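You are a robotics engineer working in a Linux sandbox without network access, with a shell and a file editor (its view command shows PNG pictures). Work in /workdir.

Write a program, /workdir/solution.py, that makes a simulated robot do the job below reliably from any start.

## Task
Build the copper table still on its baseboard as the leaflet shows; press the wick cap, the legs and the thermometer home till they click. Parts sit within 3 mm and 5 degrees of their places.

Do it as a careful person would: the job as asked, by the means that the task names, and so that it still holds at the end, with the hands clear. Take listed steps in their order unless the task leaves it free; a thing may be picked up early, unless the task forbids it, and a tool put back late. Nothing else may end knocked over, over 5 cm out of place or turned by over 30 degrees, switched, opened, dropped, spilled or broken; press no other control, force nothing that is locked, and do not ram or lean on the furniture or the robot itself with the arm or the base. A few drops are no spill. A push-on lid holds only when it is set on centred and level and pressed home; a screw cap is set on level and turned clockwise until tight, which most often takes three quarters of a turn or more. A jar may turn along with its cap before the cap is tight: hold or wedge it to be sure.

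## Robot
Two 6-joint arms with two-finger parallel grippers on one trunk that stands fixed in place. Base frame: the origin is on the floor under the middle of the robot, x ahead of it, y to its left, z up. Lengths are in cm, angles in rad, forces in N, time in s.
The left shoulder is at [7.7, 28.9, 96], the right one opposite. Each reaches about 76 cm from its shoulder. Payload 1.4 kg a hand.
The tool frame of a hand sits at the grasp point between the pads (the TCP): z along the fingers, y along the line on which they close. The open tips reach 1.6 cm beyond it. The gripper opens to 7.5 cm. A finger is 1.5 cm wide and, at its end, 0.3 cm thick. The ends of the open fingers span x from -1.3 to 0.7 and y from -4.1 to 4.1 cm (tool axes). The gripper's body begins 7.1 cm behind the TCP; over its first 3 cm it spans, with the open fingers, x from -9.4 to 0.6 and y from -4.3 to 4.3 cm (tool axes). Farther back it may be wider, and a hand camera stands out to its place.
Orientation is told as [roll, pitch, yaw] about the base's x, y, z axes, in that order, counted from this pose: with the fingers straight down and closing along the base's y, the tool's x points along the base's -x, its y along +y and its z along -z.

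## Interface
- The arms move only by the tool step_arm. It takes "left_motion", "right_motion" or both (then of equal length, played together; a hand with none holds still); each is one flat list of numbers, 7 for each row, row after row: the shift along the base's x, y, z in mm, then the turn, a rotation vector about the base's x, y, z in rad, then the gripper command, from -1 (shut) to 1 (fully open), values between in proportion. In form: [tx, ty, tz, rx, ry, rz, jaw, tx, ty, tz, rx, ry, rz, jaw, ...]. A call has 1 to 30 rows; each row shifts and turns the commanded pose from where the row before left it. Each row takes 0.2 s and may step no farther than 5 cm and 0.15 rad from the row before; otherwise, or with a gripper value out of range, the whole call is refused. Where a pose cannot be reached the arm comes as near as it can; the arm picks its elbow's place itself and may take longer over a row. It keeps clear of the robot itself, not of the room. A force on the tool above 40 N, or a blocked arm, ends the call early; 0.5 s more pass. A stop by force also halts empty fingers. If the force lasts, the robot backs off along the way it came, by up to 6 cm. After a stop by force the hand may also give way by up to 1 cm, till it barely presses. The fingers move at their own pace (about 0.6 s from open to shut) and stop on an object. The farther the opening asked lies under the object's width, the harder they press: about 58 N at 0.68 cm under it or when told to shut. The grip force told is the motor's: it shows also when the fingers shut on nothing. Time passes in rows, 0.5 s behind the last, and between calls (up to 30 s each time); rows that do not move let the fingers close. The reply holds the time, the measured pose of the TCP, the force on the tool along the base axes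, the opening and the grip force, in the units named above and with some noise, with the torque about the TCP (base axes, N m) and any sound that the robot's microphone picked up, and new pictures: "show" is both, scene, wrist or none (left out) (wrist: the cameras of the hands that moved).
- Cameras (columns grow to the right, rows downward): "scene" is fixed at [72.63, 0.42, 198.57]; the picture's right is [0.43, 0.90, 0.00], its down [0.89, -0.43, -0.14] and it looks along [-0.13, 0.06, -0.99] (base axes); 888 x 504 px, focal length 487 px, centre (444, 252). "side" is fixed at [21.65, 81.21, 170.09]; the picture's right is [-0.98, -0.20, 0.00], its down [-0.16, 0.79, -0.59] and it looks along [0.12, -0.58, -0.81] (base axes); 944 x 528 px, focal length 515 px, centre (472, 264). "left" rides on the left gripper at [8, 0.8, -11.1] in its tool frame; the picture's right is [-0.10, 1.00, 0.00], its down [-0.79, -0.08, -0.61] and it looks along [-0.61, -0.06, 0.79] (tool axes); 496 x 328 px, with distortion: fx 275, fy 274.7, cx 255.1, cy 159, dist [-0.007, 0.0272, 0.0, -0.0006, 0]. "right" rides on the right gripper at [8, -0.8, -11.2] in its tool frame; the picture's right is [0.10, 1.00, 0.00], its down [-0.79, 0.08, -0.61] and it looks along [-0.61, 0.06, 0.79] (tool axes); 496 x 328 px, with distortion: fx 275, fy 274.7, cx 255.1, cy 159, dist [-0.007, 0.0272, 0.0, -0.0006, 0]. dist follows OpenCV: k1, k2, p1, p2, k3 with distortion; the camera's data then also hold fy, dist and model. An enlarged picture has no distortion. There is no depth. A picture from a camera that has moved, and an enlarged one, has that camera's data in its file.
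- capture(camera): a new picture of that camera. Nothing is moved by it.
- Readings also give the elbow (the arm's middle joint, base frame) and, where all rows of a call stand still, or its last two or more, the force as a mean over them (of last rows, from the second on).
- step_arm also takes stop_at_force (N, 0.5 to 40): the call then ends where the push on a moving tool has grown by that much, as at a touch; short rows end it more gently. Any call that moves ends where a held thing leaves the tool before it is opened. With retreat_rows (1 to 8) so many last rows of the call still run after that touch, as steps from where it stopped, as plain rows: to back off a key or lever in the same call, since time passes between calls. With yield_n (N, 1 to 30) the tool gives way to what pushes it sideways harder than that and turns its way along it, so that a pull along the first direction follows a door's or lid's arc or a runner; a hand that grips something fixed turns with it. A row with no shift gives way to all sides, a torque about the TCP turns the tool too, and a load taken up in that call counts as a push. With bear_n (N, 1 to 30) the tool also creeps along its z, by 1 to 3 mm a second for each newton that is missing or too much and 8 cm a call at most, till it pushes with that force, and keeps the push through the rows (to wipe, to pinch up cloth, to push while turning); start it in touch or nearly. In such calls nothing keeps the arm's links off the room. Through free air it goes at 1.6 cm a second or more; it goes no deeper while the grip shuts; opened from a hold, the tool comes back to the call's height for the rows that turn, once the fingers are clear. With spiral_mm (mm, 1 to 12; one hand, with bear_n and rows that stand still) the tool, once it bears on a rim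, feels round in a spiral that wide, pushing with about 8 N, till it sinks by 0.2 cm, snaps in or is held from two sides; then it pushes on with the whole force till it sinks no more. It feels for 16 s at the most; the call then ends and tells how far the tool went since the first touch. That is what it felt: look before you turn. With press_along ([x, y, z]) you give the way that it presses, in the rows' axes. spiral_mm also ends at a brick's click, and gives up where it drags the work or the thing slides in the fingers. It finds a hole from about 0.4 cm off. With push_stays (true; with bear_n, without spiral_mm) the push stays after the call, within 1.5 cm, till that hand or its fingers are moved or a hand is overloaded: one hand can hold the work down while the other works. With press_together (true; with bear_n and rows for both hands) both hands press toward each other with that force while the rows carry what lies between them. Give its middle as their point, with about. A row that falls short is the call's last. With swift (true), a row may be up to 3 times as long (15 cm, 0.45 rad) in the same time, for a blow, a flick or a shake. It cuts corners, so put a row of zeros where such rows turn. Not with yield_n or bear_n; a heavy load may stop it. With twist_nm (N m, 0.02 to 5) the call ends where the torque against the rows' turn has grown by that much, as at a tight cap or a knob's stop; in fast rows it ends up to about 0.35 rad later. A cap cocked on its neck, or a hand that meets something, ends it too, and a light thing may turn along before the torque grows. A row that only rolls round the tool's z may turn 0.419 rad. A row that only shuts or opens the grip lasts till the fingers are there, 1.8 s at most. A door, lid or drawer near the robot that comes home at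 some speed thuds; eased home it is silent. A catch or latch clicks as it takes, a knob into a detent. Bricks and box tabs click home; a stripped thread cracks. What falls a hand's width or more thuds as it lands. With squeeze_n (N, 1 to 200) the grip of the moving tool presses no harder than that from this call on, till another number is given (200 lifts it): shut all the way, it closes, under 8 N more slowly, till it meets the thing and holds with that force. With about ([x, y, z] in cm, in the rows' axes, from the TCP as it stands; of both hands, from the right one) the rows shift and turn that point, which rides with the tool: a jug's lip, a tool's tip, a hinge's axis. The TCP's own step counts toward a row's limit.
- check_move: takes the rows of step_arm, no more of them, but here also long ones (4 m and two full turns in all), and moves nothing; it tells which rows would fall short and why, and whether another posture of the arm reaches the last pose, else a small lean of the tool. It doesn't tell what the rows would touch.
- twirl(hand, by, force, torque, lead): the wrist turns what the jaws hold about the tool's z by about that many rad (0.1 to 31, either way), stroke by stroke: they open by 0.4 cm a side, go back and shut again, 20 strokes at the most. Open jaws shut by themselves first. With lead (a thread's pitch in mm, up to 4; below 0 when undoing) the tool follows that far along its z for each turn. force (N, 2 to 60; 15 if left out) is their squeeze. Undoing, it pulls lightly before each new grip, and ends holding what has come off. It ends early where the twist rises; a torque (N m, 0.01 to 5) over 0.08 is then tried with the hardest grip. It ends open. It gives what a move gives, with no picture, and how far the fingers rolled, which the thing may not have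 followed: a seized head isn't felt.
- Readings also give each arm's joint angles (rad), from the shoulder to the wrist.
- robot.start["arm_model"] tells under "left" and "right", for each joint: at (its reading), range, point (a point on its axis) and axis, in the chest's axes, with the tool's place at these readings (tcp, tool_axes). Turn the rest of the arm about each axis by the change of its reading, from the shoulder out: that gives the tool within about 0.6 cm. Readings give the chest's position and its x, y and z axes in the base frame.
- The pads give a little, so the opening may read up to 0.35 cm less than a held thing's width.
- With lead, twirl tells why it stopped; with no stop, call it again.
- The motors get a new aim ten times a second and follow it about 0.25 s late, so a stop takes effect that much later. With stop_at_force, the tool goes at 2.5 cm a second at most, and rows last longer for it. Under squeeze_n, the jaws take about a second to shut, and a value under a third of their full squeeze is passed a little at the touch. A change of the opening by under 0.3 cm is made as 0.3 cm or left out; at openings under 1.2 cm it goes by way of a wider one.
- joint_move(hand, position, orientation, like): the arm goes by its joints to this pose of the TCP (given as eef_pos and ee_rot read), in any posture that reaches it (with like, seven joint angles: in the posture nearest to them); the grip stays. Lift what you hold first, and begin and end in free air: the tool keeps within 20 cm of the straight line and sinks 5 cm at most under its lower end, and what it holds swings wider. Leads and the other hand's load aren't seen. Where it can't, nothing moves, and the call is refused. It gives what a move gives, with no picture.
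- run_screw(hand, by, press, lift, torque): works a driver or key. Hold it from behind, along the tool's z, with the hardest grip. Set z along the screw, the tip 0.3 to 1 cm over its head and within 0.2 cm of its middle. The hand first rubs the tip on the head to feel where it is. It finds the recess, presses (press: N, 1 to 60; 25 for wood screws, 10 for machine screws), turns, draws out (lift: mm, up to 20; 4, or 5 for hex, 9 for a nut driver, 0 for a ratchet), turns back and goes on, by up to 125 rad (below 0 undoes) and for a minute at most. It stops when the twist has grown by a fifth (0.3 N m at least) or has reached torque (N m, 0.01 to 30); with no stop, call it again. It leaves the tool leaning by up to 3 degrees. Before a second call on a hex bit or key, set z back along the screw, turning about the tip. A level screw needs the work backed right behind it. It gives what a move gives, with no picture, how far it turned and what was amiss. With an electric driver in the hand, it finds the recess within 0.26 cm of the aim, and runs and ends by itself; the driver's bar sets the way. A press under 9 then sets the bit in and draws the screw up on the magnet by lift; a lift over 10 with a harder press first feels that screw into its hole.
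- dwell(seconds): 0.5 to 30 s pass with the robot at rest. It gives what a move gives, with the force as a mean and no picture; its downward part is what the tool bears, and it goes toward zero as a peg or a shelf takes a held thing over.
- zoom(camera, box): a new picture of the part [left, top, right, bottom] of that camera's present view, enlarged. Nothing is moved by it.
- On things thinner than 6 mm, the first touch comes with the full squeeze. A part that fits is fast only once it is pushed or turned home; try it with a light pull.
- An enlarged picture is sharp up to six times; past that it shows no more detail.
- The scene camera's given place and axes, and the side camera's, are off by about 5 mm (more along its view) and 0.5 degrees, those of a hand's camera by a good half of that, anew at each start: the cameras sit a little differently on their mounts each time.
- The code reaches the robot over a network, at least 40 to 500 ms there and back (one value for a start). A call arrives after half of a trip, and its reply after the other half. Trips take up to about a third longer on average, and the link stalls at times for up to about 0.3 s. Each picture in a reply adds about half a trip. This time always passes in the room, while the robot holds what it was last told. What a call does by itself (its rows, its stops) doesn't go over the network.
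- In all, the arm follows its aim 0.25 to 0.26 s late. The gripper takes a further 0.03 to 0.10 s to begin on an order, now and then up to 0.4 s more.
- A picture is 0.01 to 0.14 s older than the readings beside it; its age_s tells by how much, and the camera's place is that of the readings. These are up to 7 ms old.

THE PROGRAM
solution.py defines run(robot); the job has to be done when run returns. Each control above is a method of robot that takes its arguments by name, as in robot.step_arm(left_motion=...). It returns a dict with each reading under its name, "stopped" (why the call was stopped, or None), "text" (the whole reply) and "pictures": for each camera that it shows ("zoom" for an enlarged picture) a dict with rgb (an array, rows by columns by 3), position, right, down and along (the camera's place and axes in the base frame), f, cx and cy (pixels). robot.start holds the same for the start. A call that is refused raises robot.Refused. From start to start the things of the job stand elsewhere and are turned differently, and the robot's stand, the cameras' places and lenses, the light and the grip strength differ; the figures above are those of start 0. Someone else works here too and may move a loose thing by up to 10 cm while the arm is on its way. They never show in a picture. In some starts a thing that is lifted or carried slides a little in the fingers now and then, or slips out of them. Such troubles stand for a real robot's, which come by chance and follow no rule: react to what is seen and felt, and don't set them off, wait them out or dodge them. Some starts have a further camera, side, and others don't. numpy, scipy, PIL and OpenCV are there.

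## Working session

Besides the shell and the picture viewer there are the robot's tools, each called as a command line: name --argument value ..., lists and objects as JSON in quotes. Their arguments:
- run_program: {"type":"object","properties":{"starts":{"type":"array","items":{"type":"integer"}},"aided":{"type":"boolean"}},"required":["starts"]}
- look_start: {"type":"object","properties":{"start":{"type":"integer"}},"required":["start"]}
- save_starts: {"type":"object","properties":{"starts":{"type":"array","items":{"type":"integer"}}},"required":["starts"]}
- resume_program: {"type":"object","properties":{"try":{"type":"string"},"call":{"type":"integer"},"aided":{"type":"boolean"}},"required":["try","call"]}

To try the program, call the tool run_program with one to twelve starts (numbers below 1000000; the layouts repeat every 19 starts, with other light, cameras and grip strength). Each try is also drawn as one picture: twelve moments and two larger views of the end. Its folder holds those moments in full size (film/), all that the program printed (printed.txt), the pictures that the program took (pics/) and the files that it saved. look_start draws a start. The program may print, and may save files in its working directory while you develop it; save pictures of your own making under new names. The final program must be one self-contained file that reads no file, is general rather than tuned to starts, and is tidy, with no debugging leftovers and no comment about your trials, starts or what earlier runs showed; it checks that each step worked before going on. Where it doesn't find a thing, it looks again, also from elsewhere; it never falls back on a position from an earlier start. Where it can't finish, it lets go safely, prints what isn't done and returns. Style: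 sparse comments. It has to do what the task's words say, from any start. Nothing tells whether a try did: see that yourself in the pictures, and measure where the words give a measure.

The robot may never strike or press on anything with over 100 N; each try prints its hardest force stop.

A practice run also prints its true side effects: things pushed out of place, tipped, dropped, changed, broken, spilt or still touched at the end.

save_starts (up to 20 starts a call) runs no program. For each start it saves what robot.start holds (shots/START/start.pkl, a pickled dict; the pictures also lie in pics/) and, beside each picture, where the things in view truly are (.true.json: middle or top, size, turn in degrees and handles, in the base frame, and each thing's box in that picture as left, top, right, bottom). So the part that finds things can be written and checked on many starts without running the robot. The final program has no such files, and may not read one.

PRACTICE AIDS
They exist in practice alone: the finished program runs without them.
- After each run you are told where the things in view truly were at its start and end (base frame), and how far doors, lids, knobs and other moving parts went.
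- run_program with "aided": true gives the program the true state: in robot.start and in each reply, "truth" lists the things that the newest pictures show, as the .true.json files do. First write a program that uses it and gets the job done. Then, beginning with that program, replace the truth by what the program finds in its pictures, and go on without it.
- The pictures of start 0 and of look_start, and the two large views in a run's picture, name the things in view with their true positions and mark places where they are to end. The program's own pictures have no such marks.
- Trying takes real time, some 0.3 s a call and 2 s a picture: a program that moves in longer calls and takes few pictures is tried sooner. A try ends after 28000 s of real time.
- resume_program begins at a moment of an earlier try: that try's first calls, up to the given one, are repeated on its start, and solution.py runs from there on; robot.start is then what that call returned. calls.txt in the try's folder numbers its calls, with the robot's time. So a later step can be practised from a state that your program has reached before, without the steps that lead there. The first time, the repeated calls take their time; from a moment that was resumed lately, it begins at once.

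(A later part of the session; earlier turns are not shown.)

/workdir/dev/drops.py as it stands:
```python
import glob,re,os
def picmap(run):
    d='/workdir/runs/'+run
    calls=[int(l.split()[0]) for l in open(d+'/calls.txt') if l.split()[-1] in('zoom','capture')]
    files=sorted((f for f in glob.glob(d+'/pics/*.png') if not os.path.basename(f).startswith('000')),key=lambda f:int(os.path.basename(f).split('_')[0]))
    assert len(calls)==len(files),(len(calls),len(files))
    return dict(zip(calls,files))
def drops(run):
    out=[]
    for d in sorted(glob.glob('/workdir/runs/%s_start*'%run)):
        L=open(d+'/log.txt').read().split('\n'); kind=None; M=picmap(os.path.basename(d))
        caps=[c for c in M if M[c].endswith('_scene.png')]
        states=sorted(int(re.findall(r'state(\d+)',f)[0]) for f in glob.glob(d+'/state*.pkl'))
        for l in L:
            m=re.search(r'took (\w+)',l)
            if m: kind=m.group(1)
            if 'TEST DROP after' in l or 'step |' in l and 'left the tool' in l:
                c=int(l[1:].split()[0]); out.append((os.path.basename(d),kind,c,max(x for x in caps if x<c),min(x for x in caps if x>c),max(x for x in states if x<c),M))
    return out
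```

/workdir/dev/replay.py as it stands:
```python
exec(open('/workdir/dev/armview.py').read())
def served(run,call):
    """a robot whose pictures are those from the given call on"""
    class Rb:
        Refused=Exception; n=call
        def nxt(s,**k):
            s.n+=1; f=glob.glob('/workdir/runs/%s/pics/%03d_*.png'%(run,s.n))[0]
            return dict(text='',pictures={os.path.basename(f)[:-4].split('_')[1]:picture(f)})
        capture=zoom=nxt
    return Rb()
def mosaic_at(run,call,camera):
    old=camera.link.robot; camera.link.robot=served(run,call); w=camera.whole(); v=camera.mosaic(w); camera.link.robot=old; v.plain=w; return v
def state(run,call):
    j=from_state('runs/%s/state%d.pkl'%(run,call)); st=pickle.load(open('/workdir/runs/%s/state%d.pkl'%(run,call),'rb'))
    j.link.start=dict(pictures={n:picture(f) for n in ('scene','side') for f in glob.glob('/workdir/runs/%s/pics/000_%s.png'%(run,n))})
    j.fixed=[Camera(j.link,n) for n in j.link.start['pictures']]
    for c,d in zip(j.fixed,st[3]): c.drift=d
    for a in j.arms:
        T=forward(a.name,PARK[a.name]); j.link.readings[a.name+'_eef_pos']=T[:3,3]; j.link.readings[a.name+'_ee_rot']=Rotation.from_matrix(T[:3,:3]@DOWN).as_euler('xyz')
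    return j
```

```bash
cd /workdir; cat src/a_math.py src/c_parts.py src/d_view.py src/h_plan.py
```

```text
import collections
import contextlib
import functools
import itertools

import cv2
import numpy as np
from scipy.sparse.csgraph import dijkstra
from scipy.spatial import ConvexHull, cKDTree
from scipy.spatial.transform import Rotation

cv2.setNumThreads(1)
DEG = np.pi / 180
EX, EY, EZ = np.eye(3)
AXES = np.r_[np.eye(3), -np.eye(3)]
norm = np.linalg.norm


# ---------------------------------------------------------------- rigid motions (cm, rad)

def unit(v):
    v = np.asarray(v, float)
    return v / (norm(v, axis=-1, keepdims=True) + 1e-12)


def rot(v):
    return Rotation.from_rotvec(v).as_matrix()


def rotvec(R):
    return Rotation.from_matrix(R).as_rotvec()


def pose(p=(0, 0, 0), R=np.eye(3)):
    p, R = np.asarray(p, float), np.asarray(R, float)
    T = np.zeros(np.broadcast_shapes(p.shape[:-1], R.shape[:-2]) + (4, 4))
    T[..., :3, :3], T[..., :3, 3], T[..., 3, 3] = R, p, 1
    return T


def spin(angle):
    return pose(R=rot(np.multiply.outer(angle, EZ)))


def inv(T):
    R = np.swapaxes(T[..., :3, :3], -1, -2)
    return pose(-(R @ T[..., :3, 3:])[..., 0], R)


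def apply(T, P):
    return np.asarray(P) @ np.swapaxes(T[..., :3, :3], -1, -2) + (T[:3, 3] if T.ndim == 2 else T[..., None, :3, 3])


def shifted(T, d):
    return pose(T[..., :3, 3] + d, T[..., :3, :3])


def nudged(T, d):
    return pose(T[:3, 3] + d[:3], rot(d[3:]) @ T[:3, :3])


def gap(A, B):
    """The shift and turn that take pose A to pose B."""
    return np.concatenate([B[..., :3, 3] - A[..., :3, 3],
                           rotvec(B[..., :3, :3] @ np.swapaxes(A[..., :3, :3], -1, -2))], -1)


def swing(a, b):
    """The shortest turn from direction a to direction b."""
    c = np.cross(a, b)
    return unit(c) * np.arctan2(norm(c), a @ b)


def wrap(a, period=2 * np.pi):
    return (a + period / 2) % period - period / 2


def heading(v):
    return np.arctan2(v[..., 1], v[..., 0])



# ---------------------------------------------------------------- the kit, as the leaflet draws it

TABLE = 74.0
BOARD_TOP, BURNER_X, PEDESTAL_X, GLASS_X = 1.8, -8.5, 4.5, 11.8
THIRDS = [5.8 * np.array([np.cos(a), np.sin(a)]) for a in np.radians([90, 210, 330])]
PEGS = (-9.25, -5.75, -2.25)


def slab(length, width, low, high, round_off):
    corners, b = [(1, 1), (-1, 1), (-1, -1), (1, -1), (1, 1)], round_off
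    levels = ((b, low), (0, low + b), (0, high - b), (b, high))
    body = Hull([(x * (length - u), y * (width - u), z) for x, y in corners[:4] for u, z in levels])
    return [body] + [Tube([(x * (length - b), y * (width - b), z) for x, y in corners], b) for z in (high - b, low + b)]


def hole(radius, z, at):
    return hoop(radius, radius + 0.01, z - 0.02, z + 0.002, at, skip=(0, 1, 2))


def baseboard():
    t = BOARD_TOP
    socket = [(0.53, t), (0.845, t), (0.845, 3.21), (0.625, 3.21), (0.53, 3.07)]
    return Shape(*slab(15.98, 7.48, 0.2, t, 0.28),
                 hoop(2.8, 2.96, t, 2.42, (BURNER_X, 0)), hoop(2.14, 2.29, t, 2.32, (GLASS_X, 0)),
                 Lathe([(0, t), (3.38, t), (3.38, 8.03), (0, 8.03)], (PEDESTAL_X, 0), skip=(2,)),
                 hoop(2.98, 3.38, 8.03, 8.87, (PEDESTAL_X, 0), notch=0.23),
                 *[Lathe(socket, p + [BURNER_X, 0], skip=(0, 4)) for p in THIRDS], grain=0.35)


def worm():
    u, turns = np.linspace(0, 1, 7)[:-1], 23.62
    ease = u + 0.78 * u * (1 - u)
    a = np.r_[2.27 * (u - 1), np.linspace(0, turns, 53), turns + 2.27 * (1 - u[::-1])]
    r = 2.37 * np.r_[ease, np.ones(53), ease[::-1]]
    z = np.r_[2.29 + 0.39 * u, np.linspace(2.68, 6.87, 53), 7.28 - 0.41 * u[::-1]]
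    funnel = [(0, 7.05), (0.25, 7.05), (0.9, 8.12), (0.94, 8.12), (0.94, 9.7), (0.85, 9.7), (0.52, 9.2), (0.52, 8.2), (0, 8.2)]
    return Shape(Tube(np.r_[[[0, 0, 0]], np.c_[r * np.cos(a), r * np.sin(a), z]], 0.282), Lathe(funnel, skip=(2, 7)))


SHAPES = {
    "baseboard": baseboard(),
    "block": Shape(*slab(11.25, 3, 0, 2.2, 0.15), *[hole(0.57, 2.2, (x, 0)) for x in PEGS]),
    "rest": Shape(box((-4.3, -4.3, 0), (4.3, 4.3, 0.55)), box((-4.3, -4.3, 0.55), (-3.2, 4.3, 1.8)), box((3.2, -4.3, 0.55), (4.3, 4.3, 1.8))),
    "leaflet": Shape(Hull([(x, y + d, z) for x in (-21.1, 21.1) for y, z in ((0, 0.1), (15.15, 26.4)) for d in (0, 0.3)],
                          [(0, 2), (4, 6), (0, 4), (2, 6)]), box((-21, 0.4, 0), (21, 19.3, 0.2), False), grain=0.7),
    "burner": Shape(Lathe([(0, 0), (2.6, 0), (2.6, 2.12), (2.12, 2.76), (1, 2.76), (1, 3.45), (0.91, 3.6), (0, 3.6)])),
    "cap": Shape(Lathe([(0, 1.1), (1.02, 1.1), (1.02, 0), (1.35, 0), (1.35, 1.39), (1.06, 1.6), (0.4, 1.6), (0.4, 2.04),
                        (0.375, 2.04), (0.375, 2.6), (0, 2.6)], skip=(1, 5), lines=[(1.355, 1.39)])),
    "leg": Shape(Lathe([(0, 0), (0.5, 0), (0.5, 9), (0.29, 9), (0.29, 9.6), (0.1, 10), (0, 10)])),
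    "ring": Shape(hoop(4.5, 6.8, 0, 0.3), *[hole(0.405, 0.3, p) for p in THIRDS]),
    "boiler": Shape(Lathe([(0, 0), (3.38, 0), (4.05, 0.5), (4.4, 2.55), (4.75, 2.55), (4.75, 2.95), (4.47, 2.95), (4.53, 4),
                           (4.3, 5), (3.6, 6), (2.5, 6.75), (2.5, 8.8), (2.44, 8.8), (2.44, 6.8), (0, 1)], skip=(3, 10, 12, 13))),
    "sieve": Shape(Lathe([(0, 0), (2.02, 0), (2.29, 0.44), (2.29, 3.42), (2.56, 3.42), (2.56, 3.56), (2.2, 3.56), (2.2, 0.2),
                          (0.2, 0.2), (0.2, 4.26), (0.635, 4.26), (0.635, 5.4), (0.5, 5.6), (0, 5.6)])),
    "glass": Shape(Lathe([(0, 0), (1.9, 0), (1.9, 4.6), (1.72, 4.6), (1.72, 0.32), (0, 0.32)], clear=True,
                         lines=[(1.92, 1.34), (1.92, 2.46), (1.92, 3.58)])),
    "cooler": Shape(Lathe([(0, 0), (2.87, 0), (2.87, 7.56), (2.9, 7.56), (2.9, 7.8), (2.82, 7.8), (2.82, 0.2), (0, 0.2)], skip=(2,)),
                    Tube([(2.8, 0, 0.71), (5.8, 0, 0.69), (6.55, 0, 0.38)], 0.28)),
    "coil": worm(),
    "head": Shape(Lathe([(0, 3), (2.6, 1.2), (2.6, 0), (2.82, 0), (2.82, 1.39), (3.43, 2.3), (3.74, 3.3), (3.59, 4.3), (3.03, 5.3),
                         (2.01, 6.3), (1.18, 7.3), (1.08, 8), (1.08, 9.29), (0.27, 9.29), (0.27, 8), (0, 8)], skip=(1, 14)),
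                  Tube([(0.8, 0, 7.9), (3.73, 0, 9.05), (7.2, 0, 9.2), (10.71, 0, 7.41), (12.64, 0, 4.7), (13, 0, 3.15), (13, 0, 0)], 0.457)),
    "thermometer": Shape(Lathe([(0, 0), (0.1, 0), (0.233, 0.4), (0.233, 3.67), (0.69, 3.67), (0.69, 4.47), (1.8, 4.47), (1.8, 5.5), (0, 5.5)])),
}

# ---------------------------------------------------------------- pictures

def camera_pose(pic):
    u, _, v = np.linalg.svd(np.c_[pic["right"], pic["down"], pic["along"]])
    return pose(pic["position"], u @ v)


class View:
    """An undistorted picture; T is the camera's pose."""

    def __init__(self, pic, T=None):
        self.T = camera_pose(pic) if T is None else T
        self.rgb, self.f = np.ascontiguousarray(pic["rgb"]), float(pic["f"])
        self.c = np.array([pic["cx"], pic["cy"]]) - 0.5
        self.size = np.array(self.rgb.shape[1::-1])
        if pic.get("dist") is not None:
            K = np.array([[self.f, 0, self.c[0]], [0, self.f, self.c[1]], [0, 0, 1]])
            lens = K * [[1, 1, 1], [1, pic.get("fy", self.f) / self.f, 1], [1, 1, 1]]
            maps = cv2.initUndistortRectifyMap(lens, np.array(pic["dist"], float), None, K, tuple(self.size), cv2.CV_32F)
            self.rgb = cv2.remap(self.rgb, *maps, cv2.INTER_CUBIC, borderMode=cv2.BORDER_REPLICATE)
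        self._slopes = None

    @property
    def eye(self):
        return self.T[:3, 3]

    @property
    def slopes(self):
        if self._slopes is None:
            lab = cv2.cvtColor(self.rgb.astype(np.float32) / 255, cv2.COLOR_RGB2Lab)
            light = 45 * np.log(lab[..., 0] + 25)
            img = np.dstack([cv2.GaussianBlur(light, (0, 0), 0.7), 1.5 * cv2.GaussianBlur(lab[..., 1:], (0, 0), 1.1)])
            slopes = [cv2.Sobel(img, cv2.CV_32F, 1 - k, k, scale=0.125) for k in (0, 1)]
            grain = max(0.12, float(np.median(norm(slopes[0][::5, ::5], axis=2))))
            self._slopes = [s / grain for s in slopes]
        return self._slopes

    def project(self, P):
        Q = apply(inv(self.T), P)
        return self.c + self.f * Q[..., :2] / np.maximum(Q[..., 2:], 0.5)

    def rays(self, uv):
        q = (np.asarray(uv, float) - self.c) / self.f
        return np.concatenate([q, np.ones_like(q[..., :1])], -1) @ self.T[:3, :3].T

    def on_plane(self, uv, z):
        d = self.rays(uv)
        return self.eye + d * ((z - self.eye[2]) / np.minimum(d[..., 2:], -0.02))

    def holds(self, uv, margin=3):
        return ((uv > margin) & (uv < self.size - 1 - margin)).all(-1)

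    def outline(self, shape, T, others=(), spacing=5):
        """Visible edge points of a shape, their pixels and their normals in the picture."""
        step = spacing * norm(apply(T, shape.centre) - self.eye) / self.f
        P, D = shape.edges(T, self.eye, step)
        uv = self.project(P)
        keep = self.holds(uv)
        for other, To in others:
            keep[keep] = ~other.hides(To, P[keep], self.eye)
        P, D, uv = P[keep], D[keep], uv[keep]
        return P, uv, unit(self.project(P + 0.01 * D) - uv)[:, ::-1] * [1, -1]

    def edges_near(self, uv, n, reach, most=4):
        """Offsets along the normals at which the picture has an edge, and how clear each is (0 to 1)."""
        s, t = np.arange(-reach - 1, reach + 2.0), n[:, ::-1] * [1, -1]
        at = uv[:, None, None] + s[:, None, None] * n[:, None, None] + np.array([[-2], [0], [2]]) * t[:, None, None]
        grid = at.reshape(len(uv), -1, 2).astype(np.float32)
        gx, gy = (cv2.remap(g, grid, None, cv2.INTER_LINEAR).reshape(*at.shape[:3], 3).mean(2) for g in self.slopes)
        across = norm(gx * n[:, None, :1] + gy * n[:, None, 1:], axis=2)
        along = norm(gx * t[:, None, :1] + gy * t[:, None, 1:], axis=2)
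        a, b, c = across[:, :-2], across[:, 1:-1], across[:, 2:]
        strength = np.where((b > a) & (b >= c), np.maximum(b - 1.5 * along[:, 1:-1] - 0.7, 0), 0)
        offset = s[1:-1] + np.clip(0.5 * (a - c) / np.minimum(a - 2 * b + c, -1e-6), -0.5, 0.5)
        best = np.argsort(-strength, axis=1)[:, :most]
        strength = np.take_along_axis(strength, best, 1)
        return np.take_along_axis(offset, best, 1), strength / (strength + 3)

    def pull(self, P, n, about):
        """Pixels along n that the points move for a shift and for a turn about a point."""
        Q = apply(inv(self.T), P)
        g = self.f / Q[:, 2:] * np.c_[n, -(n * Q[:, :2]).sum(1) / Q[:, 2]] @ self.T[:3, :3].T
        return np.c_[g, np.cross(P - about, g)]

    def around(self, point, radius):
        """The part of the picture that shows the room round a point."""
        uv, half = self.project(point), 1.3 * radius * self.f / norm(point - self.eye) + 10
        lo = np.clip(uv - half, 0, self.size - 24).astype(int)
        hi = np.clip(uv + half, lo + 24, self.size).astype(int)
        cx, cy = self.c + 0.5 - lo
        return View(dict(rgb=self.rgb[lo[1]:hi[1], lo[0]:hi[0]], f=self.f, cx=cx, cy=cy), self.T)

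    def smaller(self, k):
        size = (self.size / k).astype(int)
        rgb = cv2.resize(self.rgb[:int(size[1] * k), :int(size[0] * k)], tuple(size), interpolation=cv2.INTER_AREA)
        cx, cy = (self.c + 0.5) / k
        return View(dict(rgb=rgb, f=self.f / k, cx=cx, cy=cy), self.T)

    def edge_maps(self, pad):
        """For each of 12 directions, how much more of such an edge lies at a pixel than round about."""
        gx, gy = self.slopes
        xx, xy, yy = (cv2.GaussianBlur((a * b).sum(2), (0, 0), 0.8) for a, b in ((gx, gx), (gx, gy), (gy, gy)))
        maps = []
        for a in np.arange(12) * np.pi / 12:
            across = np.maximum(xx * np.cos(a) ** 2 + xy * np.sin(2 * a) + yy * np.sin(a) ** 2, 0).astype(np.float32)
            m = np.maximum(np.sqrt(across) - 1.3 * np.sqrt(np.abs(xx + yy - across)), 0)
            m = cv2.GaussianBlur(m / (m + 3), (0, 0), 0.8)
            maps.append(np.pad(m - 0.7 * cv2.blur(m, (15, 15)), pad))
        return maps


def slide(maps, pad, uv, n, window):
    """The edge score of an outline at every shift of up to `window` pixels."""
    total = np.zeros((2 * window + 1,) * 2, np.float32)
    bins = np.round(heading(n) / (np.pi / 12)).astype(int) % 12
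    for (u, v), b in zip(np.round(uv).astype(int) + pad - window, bins):
        total += maps[b][v:v + 2 * window + 1, u:u + 2 * window + 1]
    return total


def peaks(score, count, apart):
    top = np.flatnonzero(score >= cv2.dilate(score, np.ones((2 * apart + 1,) * 2, np.uint8)))
    top = top[np.argsort(-score.flat[top])[:count]]
    return [(score.flat[i], np.array(np.unravel_index(i, score.shape)[::-1])) for i in top]


def belief(shift, turn, axes=np.eye(3)):
    """An information matrix from the doubts in place (cm) and turn (degrees) along the given axes."""
    axes = np.kron(np.eye(2), axes)
    return axes @ np.diag(np.r_[np.ones(3) * shift, np.ones(3) * turn * DEG] ** -2.0) @ axes.T


class Fit:
    """Moves a group of shapes, rigidly tied to the pose T, onto the edges in the pictures."""

    def __init__(self, views, group, T, prior, others=(), gates=(10, 5, 3), mean=None):
        mean = T if mean is None else mean
        for reach in gates:
            J, offsets, clear = [np.zeros((0, 6))], [np.zeros((0, 4))], [np.zeros((0, 4))]
            placed = [(shape, T @ L) for shape, L in group]
            for view in views:
                for i, (shape, Ts) in enumerate(placed):
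                    P, uv, n = view.outline(shape, Ts, placed[:i] + placed[i + 1:] + list(others))
                    if len(P):
                        o, w = view.edges_near(uv, n, reach + 1)
                        J.append(view.pull(P, n, T[:3, 3])), offsets.append(o), clear.append(w)
            J, offsets, clear = map(np.concatenate, (J, offsets, clear))
            d, away = np.zeros(6), gap(mean, T)
            for sigma in np.geomspace(reach * 0.6, max(0.8, reach * 0.2), 7):
                miss = offsets - (J @ d)[:, None]
                w = clear * np.exp(-0.5 * (miss / sigma) ** 2)
                w /= 0.15 + w.sum(1, keepdims=True)
                trust = 0.15 / max(sigma, 1) ** 2
                self.info = trust * (J.T * w.sum(1)) @ J
                d += 1.3 * np.linalg.solve(self.info + prior, trust * J.T @ (w * miss).sum(1) - prior @ (away + d))
            T = nudged(T, d)
        near = (clear * np.exp(-0.5 * ((offsets - (J @ d)[:, None]) / 1.0) ** 2)).max(1)
        self.T, self.count, self.total = T, len(near), near.sum()
        self.score = self.total / max(self.count, 20)
        self.strain = gap(mean, T) @ prior @ gap(mean, T)


def hunt(view, maps, group, guesses, window, others=()):
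    """Slides each guessed pose over the picture; gives the best as (score, guess, pixel shift)."""
    pad, found = (len(maps[0]) - view.size[1]) // 2, []
    for T in guesses:
        placed = [(shape, T @ L) for shape, L in group]
        lines = [view.outline(*placed[i], placed[:i] + placed[i + 1:] + list(others), 3) for i in range(len(placed))]
        uv, n = (np.concatenate([line[k] for line in lines]) for k in (1, 2))
        if len(uv) > 10:
            score = slide(maps, pad, uv, n, window) / np.sqrt(len(uv))
            found += [(s, T, at - window) for s, at in peaks(score, 3, 2)]
    return sorted(found, key=lambda c: -c[0])


def likeliest(view, group, guesses, others, reach, count):
    """The few guessed poses, unlike each other, that come within `reach` of fitting a picture best."""
    shape, L = group[0]
    pixel = norm(apply(guesses[0] @ L, shape.centre) - view.eye) / view.f
    k = max(1, shape.radius / 35 / pixel)
    small, window, kept = view.smaller(k), int(reach / pixel / k) + 2, []
    for _, T, _ in hunt(small, small.edge_maps(window), group, guesses, window, others):
        if len(kept) < count and all(norm(gap(T, U) * [1, 1, 1, 4, 4, 4]) > 0.7 for U in kept):
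            kept.append(T)
    return kept


def seek(views, group, T, prior, others=(), guesses=None):
    """A fit that may start further off than the edges lie apart."""
    doubt, (shape, L) = np.linalg.inv(prior), group[0]
    centre, starts, small = apply(T @ L, shape.centre), [T], []
    for view in views:
        J = view.pull(np.array([centre, centre]), np.eye(2), T[:3, 3])
        spread = 3 * np.sqrt(np.linalg.eigvalsh(J @ doubt @ J.T)[1])
        k = float(np.clip(min(spread / 15, shape.radius * view.f / norm(centre - view.eye) / 35), 1, 4))
        small.append(view.smaller(k))
        window = int(min(spread / k, 150)) + 2
        for _, guess, shift in hunt(small[-1], small[-1].edge_maps(window), group, guesses or [T], window, others)[:3 if guesses else 2]:
            start = nudged(guess, doubt @ J.T @ np.linalg.solve(J @ doubt @ J.T + np.eye(2), shift * k))
            if guess is not T or norm(shift) > 2.5:
                starts.append(start)
    if len(starts) > 1:
        fits = [Fit(small, group, start, prior, others, (6, 4), T) for start in starts]
        starts = [max(fits, key=lambda fit: fit.total - 0.3 * fit.strain).T]
    return Fit(views, group, starts[0], prior, others, (10, 5, 3), T)

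# ---------------------------------------------------------------- the steps, and how each part is held

# on, at: its seat; gates: the heights over the seat at which it enters something; play: how far aside it may be then;
# turns: in how many turned ways it fits (36 for round parts); click: the push (N) to allow for;
# pads: (height on its axis, width there, cost) of the places to grip it
Part = collections.namedtuple("Part", "on at gates play turns click squeeze pads")
KIT = {
    "burner": Part("baseboard", (BURNER_X, 0, BOARD_TOP), [0.62], 0.11, 36, 0, 200, [(2.0, 5.2, 0)]),
    "cap": Part("burner", (0, 0, 2.76), [0.84], 0.06, 36, 14, 200, [(1.4, 2.7, 0)]),
    "leg": Part("baseboard", (BURNER_X, 0, BOARD_TOP), [1.41], 0.06, 36, 20, 200, [(5, 1, 0), (6.5, 1, 0.1), (8, 1, 0.3)]),
    "ring": Part("baseboard", (BURNER_X, 0, BOARD_TOP + 9), [1.0], 0.13, 3, 0, 200, [(0.45, 2.3, 0)]),
    "boiler": Part("ring", (0, 0, -2.2), [2.55], 0.1, 36, 0, 200, [(8.15, 5, 0)]),
    "sieve": Part("boiler", (0, 0, 5.38), [3.1], 0.1, 36, 0, 200, [(5.1, 1.27, 0)]),
    "glass": Part("baseboard", (GLASS_X, 0, BOARD_TOP), [0.52], 0.11, 36, 0, 25, [(3.4, 3.8, 0)]),
    "cooler": Part("baseboard", (PEDESTAL_X, 0, 8.03), [0.84], 0.06, 1, 0, 200, [(5, 5.74, 0), (6.6, 5.74, 0.1)]),
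    "coil": Part("cooler", (0, 0, 0.3), [7.5, 5, 1.6], 0.1, 36, 0, 200, [(9, 1.88, 0), (4.8, 5.3, 2), (0.9, 0.56, 3)]),
    "head": Part("boiler", (0, 0, 7.7), [3.3, 1.3], 0.07, 1, 0, 200, [(8.7, 2.16, 0)]),
    "thermometer": Part("head", (0, 0, 5.62), [3.67], 0.08, 36, 18, 200, [(5, 3.6, 0), (2.6, 0.47, 2)]),
}
# Further pads for a part that has fallen over, each with its distance from the axis.
SPARE = {"burner": [(1, 5.2, 0.5, 0)], "sieve": [(1.9, 4.58, 1, 0)], "head": [(2.2, 0.91, 2, 13)]}
Plan = collections.namedtuple("Plan", "cost arm hold width")
TURNS = spin(np.arange(36) * 10 * DEG)
NO_PLAN = Plan(np.inf, None, None, None)
LOOSE = 1.4


@functools.lru_cache
def holds(kind, tumbled):
    """Tool poses in a part's frame, by hold and by turn about its axis; the widths and costs of the holds."""
    lies, found = kind in ("coil", "thermometer"), []
    leans, handiest = (np.arange(-180, 180, 8), 80 if lies else 40) if lies or tumbled else (np.arange(-24, 100, 8), 12)
    points = [(-0.3, -5.65), (-0.3, 5.65)] if kind == "ring" else [(0, 0)]
    pads = [(*pad, 0) for pad in KIT[kind].pads] + SPARE.get(kind, []) * tumbled
    for (z, width, cost, aside), lean, (x, y) in itertools.product(pads, leans, points):
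        R = tool(0, lean * DEG)
        ways = [(0 * EZ, 0), (-0.55 * R[:, 2], 0.8)][:1 + (lies or tumbled)]
        if kind == "ring" or kind == "leg" and tumbled:
            # What lies flat on the table is pinched with the very corners of the fingertips.
            up = EZ if kind == "ring" else -np.sign(R[0, 2]) * EX
            ways = [ways[0], (up * (np.abs(up @ R) @ [0.7, 0, 1] - 0.35), 3)]
        found += [(pose(aside * EX) @ TURNS @ pose([x, y, z] - R @ PAD + shy, R), width, cost + more + abs(lean - handiest) / 80)
                  for shy, more in ways]
    if kind == "thermometer":
        found += [(TURNS @ pose(5 * EZ - 2.45 * R[:, 2], R), 1.03, 2) for R in tool(0, 0, [-90 * DEG, 90 * DEG])]
    return tuple(map(np.array, zip(*found)))


def holds_between(part, *poses):
    return holds(part.kind, bool(min(T[2, 2] for T in poses) < 0.95))


def opening(width):
    return np.minimum(width + LOOSE, OPEN)


def failed(arm, q):
    """How often a step has gone wrong in about this posture."""
    return sum(np.abs(q - bad).max(-1) < 0.3 for bad in arm.shunned)


def effort(arm, room, T, width, wanted=True, push=0):
    """How awkward each tool pose is for an arm: infinite where it is out of reach or has no room."""
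    q, slack = arm.solve(T)
    cost = 7 * np.maximum(0.18 - slack, 0) + 0.3 * np.abs(q[..., 4]) + 0.1 * np.abs(q[..., 5])
    cost = np.where((slack > 0.025) & wanted, cost + 1.5 * failed(arm, q), np.inf)
    ok = np.isfinite(cost)
    if push and ok.any():
        aims = arm.pressing(q[ok], push)
        free = (aims > LOW + [0, 0, CRANK + 0.1, 0, 0, 0]).all(1) & (aims < HIGH).all(1) & (trunk_gap(arm, aims) > 0.3)
        cost[ok] += np.where(free, 2 * np.abs(aims - q[ok]).max(1), np.inf)
        ok = np.isfinite(cost)
    if room is not None and ok.any():
        fingers, rest, _ = room.gaps(arm, q[ok], np.broadcast_to(width, ok.shape)[ok]).T
        crowd = 2.5 * np.maximum(0.65 - fingers, 0) + 0.6 * np.maximum(1.6 - rest, 0)
        cost[ok] += np.where((fingers > 0.08) & (rest > 0.1), crowd, np.inf)
    return cost


def best_turn(cost, turns):
    """For each hold, the least cost among the turns that leave a part looking the same."""
    return np.tile(cost.reshape(*cost.shape[:-1], turns, -1).min(-2), turns)


def way_out(arm, room, T, width, rise):
    """The shift that takes open fingers clear of a part, if there is one and the hand can also rise."""
    back = -T[:3, 2]
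    ways = unit([back, 2 * back + EZ, back + EZ, back + 2.5 * EZ, EZ, back - 0.4 * EZ, EZ]) * np.r_[np.full(6, 4.5), rise][:, None]
    q, slack = arm.solve(shifted(T, ways[:, None] * np.linspace(0.2, 1, 5)[:, None]))
    gaps = room.gaps(arm, q, width)
    score = np.minimum(gaps[..., 0], 0.6).mean(1) + 0.3 * gaps[:, -1, :2].min(1) - 0.02 * np.arange(7)
    ok = (slack.min(1) > 0.01) & (gaps[..., :2].min((1, 2)) > 0.05)
    if slack[-1].min() > 0.01 and gaps[-1, :, 1].min() > 0.05 and ok[:-1].any():
        return ways[np.argmax(np.where(ok, score, -9)[:-1])]


SIGHT = unit([-0.4, 0, 0.92])


def vantages(arm, room, point, ranges, lowest=0):
    """Postures with room to spare from which a hand's camera has the point in clear view, and where that camera is."""
    yaw, lean, far = np.reshape(np.meshgrid(np.arange(24) * 15 * DEG, np.arange(-12, 73, 12) * DEG, ranges), (3, -1))
    R = tool(yaw, lean)
    eye = point - R @ SIGHT * far[:, None]
    T = pose(eye - R @ arm.mount[:3, 3], R)
    q, slack = arm.solve(T)
    ok = (slack > 0.1) & (np.minimum(T[:, 2, 3], eye[:, 2] - 2) > lowest)
    ok[ok] = room.gaps(arm, q[ok], arm.jaw).min(-1) > 1.9
    return q[ok], eye[ok]
```

```bash
cd /workdir; cat src/f_arm.py src/g_room.py
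```

```text
# ---------------------------------------------------------------- cameras and arms

# For each joint: the dead band of its friction and the slack of its gears (rad), and its stiffness (N m / rad).
FRICTION = np.array([2.2, 11, 4.2, 2.8, 2.8, 2.8]) * 1e-3
SLACK = np.array([2.4, 0.5, 0.3, 0.2, 0.5, 0.7]) * 1e-3
STIFF = np.array([76, 76, 76, 11, 9.5, 9.5])
OPEN = 7.5


class Mishap(Exception):
    """A step did not go as meant."""


class Link:
    """The robot, its newest readings and the clicks that it has heard."""

    def __init__(self, robot):
        self.robot, self.start, self.readings, self.clicks = robot, robot.start, dict(robot.start), 0

    def call(self, control, **arguments):
        try:
            reply = getattr(self.robot, control)(**arguments)
        except self.robot.Refused as refusal:
            raise Mishap("a call was refused: %s" % refusal)
        self.clicks += any(line.startswith("heard") and ("snap" in line or "click" in line) for line in reply["text"].splitlines())
        if control == "step_arm":
            self.readings.update(reply)
        return reply


class Camera:
    """A fixed camera; `drift` corrects its given place."""

    def __init__(self, link, name):
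        self.link, self.name, self.drift, self.before = link, name, np.eye(4), None
        self.lens = View(link.start["pictures"][name])

    def placed(self, given=None):
        return self.drift @ self.lens.T

    def zoom(self, lo, hi):
        pic = self.link.call("zoom", camera=self.name, box=[int(x) for x in (*lo, *hi)])["pictures"]["zoom"]
        return View(pic, self.placed(camera_pose(pic)))

    def look(self, point, radius):
        """An enlarged picture of the room round a point."""
        lens, p = self.lens, apply(inv(self.placed()), point)
        depth = max(p[2], 1.0)
        half = lens.size * np.clip(radius * lens.f * norm(p) / depth ** 2 / lens.size[1], 1 / 12, 0.5)
        middle = np.clip(lens.c + lens.f * p[:2] / depth, half, lens.size - half)
        return self.zoom(middle - half, middle + half)

    def whole(self):
        pic = self.link.call("capture", camera=self.name)["pictures"][self.name]
        return View(pic, self.placed(camera_pose(pic)))

    def mosaic(self, whole):
        """The whole view again, pieced together from nine enlarged pictures."""
        rgb, f, c = cv2.resize(whole.rgb, None, fx=3, fy=3, interpolation=cv2.INTER_CUBIC), 3 * whole.f, 3 * whole.c + 1
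        for corner in itertools.product(range(3), repeat=2):
            lo, hi = whole.size * corner // 3, whole.size * np.add(corner, 1) // 3
            tile, patch = self.zoom(lo, hi), rgb[3 * lo[1]:3 * hi[1], 3 * lo[0]:3 * hi[0]]
            M = np.c_[f / tile.f * np.eye(2), c - f / tile.f * tile.c - 3 * lo]
            sharp = cv2.warpAffine(tile.rgb, M, patch.shape[1::-1], flags=cv2.INTER_CUBIC, borderMode=cv2.BORDER_REPLICATE)
            light, own = (cv2.blur(np.float32(image), (41, 41), borderType=cv2.BORDER_REFLECT) + 4 for image in (patch, sharp))
            patch[:] = np.clip(sharp * light / own + 0.5, 0, 255)
        return View(dict(rgb=rgb, f=f, cx=c[0] + 0.5, cy=c[1] + 0.5), whole.T)


def sag(q):
    """How far the links bend under their own weight, unseen by the motors."""
    upper, fore, hand = np.moveaxis(np.sin(np.cumsum(q[..., 1:4], -1) - [0, CRANK, CRANK]), -1, 0)
    sideways = 0.3 * np.sin(q[..., 4]) * np.cos(q[..., 1:4].sum(-1) - CRANK)
    return DEG * np.stack([0 * hand, 0.43 * upper + 0.26 * (fore - 1), 0.36 * (fore - 1) + 0.15 * hand, 0.6 * hand, sideways, 0 * hand], -1)


class Arm(Camera):
    """Works in true poses: `bias`, `mount` and `drift` correct what the motors and the camera's data tell.

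    `lead` is how far each joint's command is ahead of its motor, `loose` how far its link is.
    """

    def __init__(self, link, name):
        super().__init__(link, name)
        self.jaw, self.stand, self.load, self.refuge, self.shunned = OPEN, np.eye(4), None, None, []
        self.bias, self.lead, self.loose = np.zeros((3, 6))
        self.mount = self.given_mount = inv(read_pose(link.start, name)) @ self.lens.T

    def motors(self, given=None):
        read = read_pose(self.link.readings, self.name) if given is None else given @ inv(self.given_mount)
        return inverse(self.name, read)[0]

    def true(self, raw):
        return raw + self.bias + sag(raw)

    def raw(self, q):
        return q - self.bias - sag(q - self.bias)

    @property
    def q(self):
        return self.true(self.motors() + self.loose)

    @property
    def T(self):
        return self.drift @ forward(self.name, self.q)

    @property
    def width(self):
        return self.link.readings[self.name + "_grip_width"]

    def placed(self, given=None):
        return self.drift @ forward(self.name, self.true(self.motors(given) + self.loose)) @ self.mount

    def solve(self, T):
        q, slack = inverse(self.name, inv(self.drift) @ T)
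        raw = self.raw(q)
        stretch = np.minimum(slack + 0.02, (raw[..., 2] - CRANK - 0.12) / 4)
        return q, np.minimum(stretch, np.minimum(raw - LOW, HIGH - raw).min(-1))

    def send(self, aims, **options):
        """One row for each set of joint commands; tells whether the robot took them all as given."""
        taken = True
        for i in range(0, len(aims), 30):
            before, part = self.motors(), aims[i:i + 30]
            poses = forward(self.name, np.vstack([before + self.lead, part]))
            rows = np.c_[gap(poses[:-1], poses[1:]) * [10, 10, 10, 1, 1, 1], np.full(len(part), self.jaw / 3.75 - 1)]
            reply = self.link.call("step_arm", **{self.name + "_motion": rows.ravel().tolist()}, **options)
            self.loose = np.clip(self.loose + before - self.motors(), -SLACK, SLACK)
            self.lead = np.zeros(6) if reply["stopped"] else part[-1] - self.motors()
            if reply["stopped"]:
                raise Mishap("the %s arm was stopped: %s" % (self.name, reply["stopped"]))
            if "leant on" in reply["text"]:
                raise Mishap("the %s arm has touched something" % self.name)
            taken &= "out of reach" not in reply["text"]
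        return taken

    def steer(self, aim, pace=0.02):
        start = self.motors() + self.lead
        return self.send(np.linspace(start, aim, int(np.abs(aim - start).max() / pace) + 3)[1:])

    def settle(self, before):
        """After a move in free air, a joint that has turned is led by just its dead band."""
        moved = self.motors() - before
        self.lead = np.where(np.abs(moved) > 0.0035, FRICTION * np.sign(moved), np.clip(self.lead, -FRICTION, FRICTION))

    def play(self, path, free=True):
        """One row for each posture; a joint that turns back is first led across its dead band."""
        path, band, before = np.vstack([self.q, path]), FRICTION + SLACK, self.motors()
        sides = [np.clip((self.lead - self.loose) / band, -1, 1)]
        for d in np.diff(path, axis=0):
            sides.append(np.clip(sides[-1] + d / 0.003, -1, 1))
        if (np.abs(self.lead) > 0.035).any():
            self.steer(before + FRICTION * sides[0])
        self.send((self.raw(path) + band * np.array(sides))[1:])
        if free:
            self.settle(before)
            far = np.ptp(path, axis=0) > 0.03
            self.loose, self.lead = np.where(far, -SLACK * sides[-1], self.loose), np.where(far, FRICTION * sides[-1], self.lead)

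    def line(self, T, free=True):
        start = self.T
        d = gap(start, T)
        n = int(max(norm(d[:3]) / 1.0, norm(d[3:]) / 0.06)) + 1
        q, slack = self.solve(np.array([nudged(start, d * (i + 1) / n) for i in range(n)]))
        if slack.min() < -0.03:
            raise Mishap("a pose is out of the %s arm's reach" % self.name)
        self.play(q, free)

    def trim(self, T, point=PAD):
        """A fine move for a point of the tool; a joint that would bring more doubt than gain stays still."""
        weights, before = 1 / np.r_[0.03, 0.03, 0.1, np.full(3, 0.45 * DEG)], self.motors()
        J, miss = (rates(self.name, self.q, point) * weights).T, gap(self.T @ pose(point), T @ pose(point)) * weights
        used = np.array(list(itertools.product((0, 1), repeat=6)))
        d = np.linalg.pinv(J * used[:, None]) @ miss * used
        aims = np.where(used, self.loose + d + (FRICTION + SLACK) * np.sign(d), 0.6 * self.lead)
        doubt = used * norm(J, axis=0) * (0.0003 + 0.15 * np.abs(aims - d - self.lead))
        self.steer(before + aims[np.argmin(((d @ J.T - miss) ** 2 + doubt ** 2).sum(1))], 0.003)
        self.settle(before)

    def reach(self, T, within=0.1, tries=4):
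        """Goes straight to a pose, then takes out what the soft joints leave."""
        for i in range(tries):
            off = norm(gap(self.T, T) * [1, 1, 0.7, 8, 8, 8])
            if off > within * (1 + 0.4 * i):
                self.line(T) if off > 0.6 else self.trim(T)

    def lower(self, depth, step):
        """Goes straight down in short steps; tells whether nothing held the hand up."""
        start = self.T
        for down in np.linspace(0, depth, int(abs(depth) / step) + 2)[1:]:
            self.line(shifted(start, -down * EZ), False)
            if self.T[2, 3] - start[2, 3] + down > 0.6:
                return False
        return True

    def pressing(self, q, force):
        """The commands that push straight down: each joint is led on by as much as its share of the force bends it."""
        bend = rates(self.name, q, PAD)[..., 2] * -force / 100 / STIFF
        return self.raw(q) + bend + np.clip(bend, -FRICTION, FRICTION)

    def bear(self, T, force):
        return self.steer(self.pressing(self.solve(T)[0], force))

    def stroke(self, T, force):
        """Pushes down firmly for a moment and lets off again."""
        q, rise = self.solve(T)[0], np.linspace(3, force, int(force / 2.5))
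        return self.send([self.pressing(q, f) for f in (*rise[1:], force, force, *rise[::-1])])

    def relax(self):
        """Takes off whatever push the hand's readings show."""
        for _ in range(5):
            force, torque = (np.array(self.link.readings[self.name + key]) for key in ("_contact_force", "_torque"))
            if norm(force) < 7:
                break
            self.lead = -rates(self.name, self.q, np.zeros(3)) @ np.r_[force / 100, torque] / STIFF
            self.steer(self.motors() + 0.25 * self.lead)
        self.lead = np.zeros(6)

    def follow(self, postures):
        """Goes through the postures, easing into and out of each."""
        path, u = [self.q], np.linspace(0, 1, 40)
        for q in postures:
            T = forward(self.name, path[-1] + np.outer(u, q - path[-1]))
            d = gap(T[:-1], T[1:])
            rows = np.r_[0, np.cumsum(np.maximum(norm(d[:, :3], axis=1) / 4.0, norm(d[:, 3:], axis=1) / 0.12))]
            pace = np.r_[0.4, np.ones(int(rows[-1])), 0.45, 0.15]
            path += list(path[-1] + np.outer(np.interp(np.cumsum(pace) / pace.sum() * rows[-1], rows, u), q - path[-1]))
        self.play(path[1:])

    def grip(self, width, **options):
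        self.jaw = float(np.clip(width, 0, OPEN))
        self.send(np.tile(self.motors() + self.lead, (4, 1)), **options)
        if self.load is None:
            self.lead = np.clip(self.lead, -FRICTION, FRICTION)

# ---------------------------------------------------------------- things, and the room between them

class Body:
    """A thing whose pose is kept relative to what carries it; `clarity` is how well it showed when last seen."""

    def __init__(self, kind, T=None):
        self.kind, self.shape, self.parent, self.local = kind, SHAPES[kind], None, T
        self.sure, self.clarity, self.clicked, self.width, self.before = False, 0, False, 0, None

    def put(self, T, parent=None):
        self.parent, self.local = parent, T if parent is None else inv(parent.T) @ T

    def bears(self, body):
        return body is self or isinstance(body.parent, Body) and self.bears(body.parent)

    @property
    def T(self):
        return self.local if self.parent is None else self.parent.T @ self.local

    @property
    def centre(self):
        return apply(self.T, self.shape.centre)


def solids(bodies):
    return [(body.shape, body.T) for body in bodies]


def finger_section(z):
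    """How thick a finger is, and where its back edge lies."""
    return (np.interp(z, [-7.1, -4.3, -1.5, -0.8, 1.6], [2.65, 1.84, 0.67, 0.55, 0.3]),
            np.interp(z, [-5.5, -4.3, 1.6], [-9.4, -5.8, -0.7]))


def finger_balls():
    for z in (1.45, 1, 0.5, 0, -0.55, -1.15, -1.8, -2.6, -3.5, -4.6, -6):
        thick, back = finger_section(z)
        for x in np.linspace(back + thick / 2, 0.7 - thick / 2, int((0.7 - back) / max(0.6, 0.8 * thick)) + 2):
            yield from ((x, side * thick / 2, z, thick / 2) for side in (-1, 1))


FINGERS = np.array(list(finger_balls()))
PALM = np.array([(x, y, -8.6, 2) for x in (-7.9, -5.5, -3.2, -0.9) for y in (-2.8, 0, 2.8)]
                + [(-4.4, 0, z, 3.6) for z in (-12, -15, -18)] + [(-8, 0, -13, 2.8)]
                + [(x, 0, -12, 1.5) for x in (0.5, 2.5, 4.5, 6.5)] + [(8.6, y, -11.9, 2.3) for y in (-0.7, 0.7)])
# Spheres along the arm: between which two points of its skeleton, how far along, and their radius.
BONES = ([(0, 1, u, 4.8) for u in (0.65, 0.85, 1)] + [(2, 3, u, 4.8) for u in np.linspace(0, 1, 7)]
         + [(3, 4, 0.5, 4.6), (3, 4, 1, 4.4), (3, 5, 0.7, 4), (3, 5, 1, 4.7)])
LINKS = np.array([np.eye(6)[[a, b]].T @ [1 - u, u] for a, b, u, _ in BONES])
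RADII = np.r_[FINGERS[:, 3], PALM[:, 3], np.array(BONES)[:, 3]]
SPREAD = np.outer(np.r_[np.sign(FINGERS[:, 1]), np.zeros(len(PALM))], EY) / 2
GLOBE = unit([p for p in itertools.product(np.linspace(-1, 1, 5), repeat=3) if max(map(abs, p)) == 1])
TRUNK = cKDTree(Shape(box((-10, -45, 79), (18.2, 45, 88)), box((-10, -12, 88), (6, 12, 150)),
                      *[Lathe([(0, 88), (7, 88), (7, 99), (4, 103), (0, 103)], p[:2]) for p in ROOT.values()], grain=1.5).cloud)


def skeleton(name, q):
    """The tool's pose; the shoulder, the elbow, the forearm's two ends, the wrist and the motor on top of it."""
    T, joints, axes = chain(name, q)
    _, shoulder, elbow, end, wrist, _ = np.moveaxis(joints, -2, 0)
    crank = elbow + 0.057 * (end - elbow) + 0.231 * np.cross(end - elbow, axes[..., 1, :])
    return T, np.stack([shoulder, elbow, crank, end, wrist, wrist + 5.5 * axes[..., 4, :]], -2)


def balls(arm, q, width):
    """The middles of spheres that wrap the fingers, the hand and the arm."""
    T, points = skeleton(arm.name, q)
    hand = np.r_[FINGERS, PALM][:, :3] + np.multiply.outer(width, SPREAD)
    return apply(arm.drift, np.concatenate([apply(T, hand), LINKS @ points], -2))


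def trunk_gap(arm, q):
    return (TRUNK.query(balls(arm, q, 4)[..., 80:, :], distance_upper_bound=9)[0] - RADII[80:]).min(-1)


@functools.lru_cache
def gripper(width):
    fingers = [Hull([(x, side * (width / 2 + u), z) for z in span for u in (-0.03, finger_section(z)[0] + 0.08)
                     for x in (0.78, finger_section(z)[1] - 0.08)])
               for side in (-1, 1) for span in ((1.5, -1.5), (-1.5, -5.5, -7.1))]
    return Shape(*fingers, box((-9.4, -4.3, -10.1), (0.6, 4.3, -7.1)), grain=2)


def screens(arm, own=False, q=None, width=None):
    """What an arm hides from a camera."""
    T, points = skeleton(arm.name, arm.q if q is None else q)
    out = [(gripper(round(arm.width if width is None else width, 1)), arm.drift @ T)]
    if not own:
        lens = apply(T, [(-4.4, 0, -12), (8, 0, -12), (9, 0, -12)])
        links = Tube(np.r_[points, lens[:1]], 4.3)
        out.append((Shape(links, Tube(lens[:2], 0.9), Tube(lens[1:], 2.1), grain=3), arm.drift))
    return out


class Room:
    """Tells how much room an arm has among the given solids and the other arm."""

    def __init__(self, things, other=None, q=None):
        clouds = [apply(T, shape.cloud) for shape, T in things] + [TRUNK.data]
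        if other is not None:
            P = balls(other, other.q if q is None else q, other.width)
            wide = RADII[:, None, None] + 3.2
            clouds.append(thinned((P[:, None] + wide * GLOBE).reshape(-1, 3), 1.2))
        self.tree = cKDTree(np.concatenate(clouds), balanced_tree=False, compact_nodes=False)

    def around(self, P, r, most):
        d = self.tree.query(P, distance_upper_bound=np.max(r) + most)[0]
        return np.minimum((np.minimum(d, P[..., 2] - TABLE + 0.1) - r).min(-1), most)

    def gaps(self, arm, q, width, load=None):
        """The room left round the fingers, round the rest of the arm and round what it carries."""
        P, cuts = balls(arm, q, width), (0, 80, len(FINGERS), len(RADII) - len(LINKS), len(RADII))
        tips, roots, palm, links = (self.around(P[..., a:b, :], RADII[a:b], 2) for a, b in zip(cuts, cuts[1:]))
        carried = 2 + 0 * tips
        if load is not None:
            shape, local = load
            carried = self.around(apply(arm.drift @ forward(arm.name, q) @ local, shape.points), 0.2, 2)
        return np.stack([np.minimum(tips, roots), np.minimum(palm, links), carried], -1)

    def passes(self, arm, start, end, width, load, least):
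        """Whether the straight way between two postures keeps the room asked for, less so near its ends."""
        length = np.abs(end - start) @ [55, 55, 45, 28, 20, 12]
        u = np.linspace(0, 1, int(length / 1.2) + 3)[1:-1, None]
        need = np.minimum(np.minimum(least[0] + 0.1 * u * length, least[1] + 0.1 * (1 - u) * length), least[2])
        q = start + u * (end - start)
        return all((self.gaps(arm, q[k::5], width, load) >= need[k::5]).all() for k in range(min(5, len(q))))

    def route(self, arm, goal, width, load=None):
        """Postures to pass on a clear way to the goal."""
        ends = np.array([arm.q, goal])
        rng = np.random.default_rng(0)
        raised = [q + lift * np.array([0, -1, bend, -bend / 2, 0, 0]) for q in ends for lift in (0.1, 0.2, 0.35, 0.55) for bend in (0, 1)]
        between = ends[0] + rng.uniform(-0.1, 1.1, (90, 1)) * (goal - ends[0]) + rng.normal([0, -0.25, 0.1, 0, 0, 0], 0.25, (90, 6))
        nodes = np.r_[raised, between]
        nodes = nodes[arm.solve(arm.drift @ forward(arm.name, nodes))[1] > 0.03]
        nodes = np.r_[ends, nodes]
        room = self.gaps(arm, nodes, width, load)
        for wanted in (1.7, 0.9, 0.4):
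            least = np.minimum(room - 0.15, wanted)
            cost, known = norm((nodes[:, None] - nodes) * [1.4, 1.4, 1, 0.7, 0.5, 0.4], axis=2) + 0.1, set()
            tight = np.r_[False, False, room[2:].min(1) < wanted]
            cost[tight], cost[:, tight] = np.inf, np.inf
            for _ in range(120):
                far, before = dijkstra(cost, indices=1, return_predecessors=True)
                if np.isinf(far[0]):
                    break
                way = [0]
                while way[-1] != 1:
                    way.append(before[way[-1]])
                for i, j in zip(way, way[1:]):
                    if (i, j) not in known and not self.passes(arm, nodes[i], nodes[j], width, load, (least[i], least[j], wanted)):
                        cost[i, j] = cost[j, i] = np.inf
                        break
                    known.add((i, j))
                else:
                    return nodes[way[1:]]
        raise Mishap("there is no clear way for the %s arm" % arm.name)
```

```bash
cd /workdir; cat dev/x5.py dev/x7.py dev/bench.py /tmp/t4.py; ls dev
```

```text
exec(open('/workdir/dev/lib.py').read()); exec(open('/workdir/dev/hooks.py').read())
_run=run
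def run(robot):
    profile()
    try: _run(Spy(robot))
    except Exception: log(traceback.format_exc()); print('CRASH')
    signal.setitimer(signal.ITIMER_PROF,0)
    log('END real %.0f'%(time.time()-T0)); pickle.dump(REC,open('rec.pkl','wb')); pickle.dump(PROF,open('prof.pkl','wb'))
exec(open('/workdir/dev/lib.py').read()); exec(open('/workdir/dev/hooks.py').read())
import re,random
SETS=[['leg0','boiler','glass','head'],['cap','leg2','sieve','thermometer'],['burner','ring','cooler','coil'],['leg1','sieve','coil','thermometer'],
      ['cap','ring','glass','head'],['leg0','leg2','cooler','thermometer'],['burner','leg1','boiler','coil'],['cap','leg1','glass','head']]
m=re.search(r'start(\d+)',os.getcwd()); ARM=[None]; TODO=[]
class Dropper(Spy):
    def step_arm(s,**k):
        f=Spy.__getattr__(s,'step_arm'); key=ARM[0] and ARM[0][0]+'_motion'
        if key in k and len(k[key])>=7*5:
            rows=np.reshape(k[key],(-1,7)); n=min(random.randint(3,8),len(rows)-1); rows=rows[:n].copy(); rows[-1,6]=min((ARM[0][1]+1.2)/3.75-1,1); ARM[0]=None
            f(**{key:rows.ravel().tolist()}); r=f(**{key:[0,0,0,0,0,0,-1]*3}); r['stopped']='TEST DROP'; log('TEST DROP after row',n); return r
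        return f(**k)
_carry=Job.carry
def carry(s,arm,goal):
    p=arm.load; name=p.kind+(str([b for b in s.parts if b.kind=='leg'].index(p)) if p.kind=='leg' else '')
    if name in TODO and sys._getframe(2).f_code.co_name!='set_down' and sys._getframe(1).f_code.co_name!='set_down': TODO.remove(name); ARM[0]=(arm.name,arm.width)
    return _carry(s,arm,goal)
Job.carry=carry
_run=run
def run(robot):
    profile(); seed=int(m.group(1)) if m else int(abs(robot.start['left_eef_pos'][0]*977+robot.start['right_eef_pos'][1]*313+robot.start['left_contact_force'][0]*70)); random.seed(seed)
    TODO.extend(SETS[seed%8]); log('cwd',os.getcwd(),TODO)
    try: _run(Dropper(robot))
    except Exception: log(traceback.format_exc()); print('CRASH')
    signal.setitimer(signal.ITIMER_PROF,0)
    log('END real %.0f'%(time.time()-T0)); pickle.dump(REC,open('rec.pkl','wb')); pickle.dump(PROF,open('prof.pkl','wb'))
exec(open('/workdir/dev/replay.py').read()); exec(open('/workdir/dev/drops.py').read())
def case(run,kind,c,b,a,st,M):
    j=state(run,st); cam=j.fixed[0]
    class Rb:
        Refused=Exception; n=a-1
        def nxt(s,**k):
            s.n+=1; f=M[s.n]; return dict(text='',pictures={os.path.basename(f)[:-4].split('_')[1]:picture(f)})
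        capture=zoom=nxt
    cam.link.robot=Rb(); w=cam.whole(); v=cam.mosaic(w)
    part=next(p for p in j.parts if p.kind==kind and not j.board.bears(p))
    return j,part,v,View(picture(M[b]),w.T),w
exec(open('/workdir/dev/bench.py').read())
ims=[]; res={}
for D in drops('027')[int(sys.argv[1])::2]:
    j,b,v,before,w=case(*D); t=time.time(); b.sure=False
    sv=Changes(v,before,w,[(b.shape,b.T)]); others=j.hiding(j.fixed[0],b); fits=[]
    print("share",sv.share(sv.new,apply(b.T,b.shape.points)))
    for rests in as_laid_out(b.kind)*(b.kind!="leg")+as_fallen(b.kind),as_leaning(b.kind):
        if max((f.score for f in fits),default=0)<0.6: fits+=sv.find(b.kind,rests,others)
    for f in fits: f.sup=sv.support(b.shape,f.T,others)
    fits.sort(key=lambda f:-f.score*f.sup*np.sqrt(sv.covered([(b.shape,f.T)]).sum()))
    print(D[0],D[1],'%.0fs'%(time.time()-t),'%.4f'%sv.new.mean(),flush=True)
    for f in fits[:3]: print('   %.2f %d sup %.2f'%(f.score,f.count,f.sup),apply(f.T,b.shape.centre),f.T[:3,2])
    if fits:
        vv=v.around(apply(fits[0].T,b.shape.centre),b.shape.radius+2); ims.append(cv2.resize(draw(vv,[(b.shape,fits[0].T)],k=3),(330,330))); res[D[:2]]=[f.T for f in fits]
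cv2.imwrite('/tmp/b%s.jpg'%sys.argv[1],tile(ims,4)[...,::-1]); pickle.dump(res,open('/tmp/b%s.pkl'%sys.argv[1],'wb'))
__pycache__
armview.py
bench.py
bl.py
cal_obs.pkl
cal_sets.pkl
calib16.py
coil-1.pkl
coil1.pkl
coil_fit.py
coilp.pkl
drops.py
e0.py
e1.py
fake.py
finger_fit.py
hooks.py
j_job_old.py
lib.py
m4.py
mont.py
mos.py
parts_fit.py
plot.py
replay.py
sc.py
sc2.py
sc3.py
sc4.py
scb.pkl
scq.pkl
shapefit.py
show.sh
side.py
sub.py
sv.py
sv_scene19.pkl
sv_scene20.pkl
sv_scene21.pkl
sv_scene22.pkl
sv_scene23.pkl
sv_scene24.pkl
sv_scene25.pkl
sv_scene26.pkl
sv_scene27.pkl
sv_scene28.pkl
sv_scene29.pkl
sv_scene30.pkl
sv_scene31.pkl
sv_scene32.pkl
sv_scene33.pkl
sv_scene34.pkl
sv_scene35.pkl
sv_scene36.pkl
sv_scene37.pkl
sv_side19.pkl
sv_side23.pkl
sv_side28.pkl
sv_side29.pkl
sv_side33.pkl
t.py
t2.py
th.py
tumble.py
x1.py
x2.py
x3.py
x4.py
x5.py
x6.py
x7.py
```

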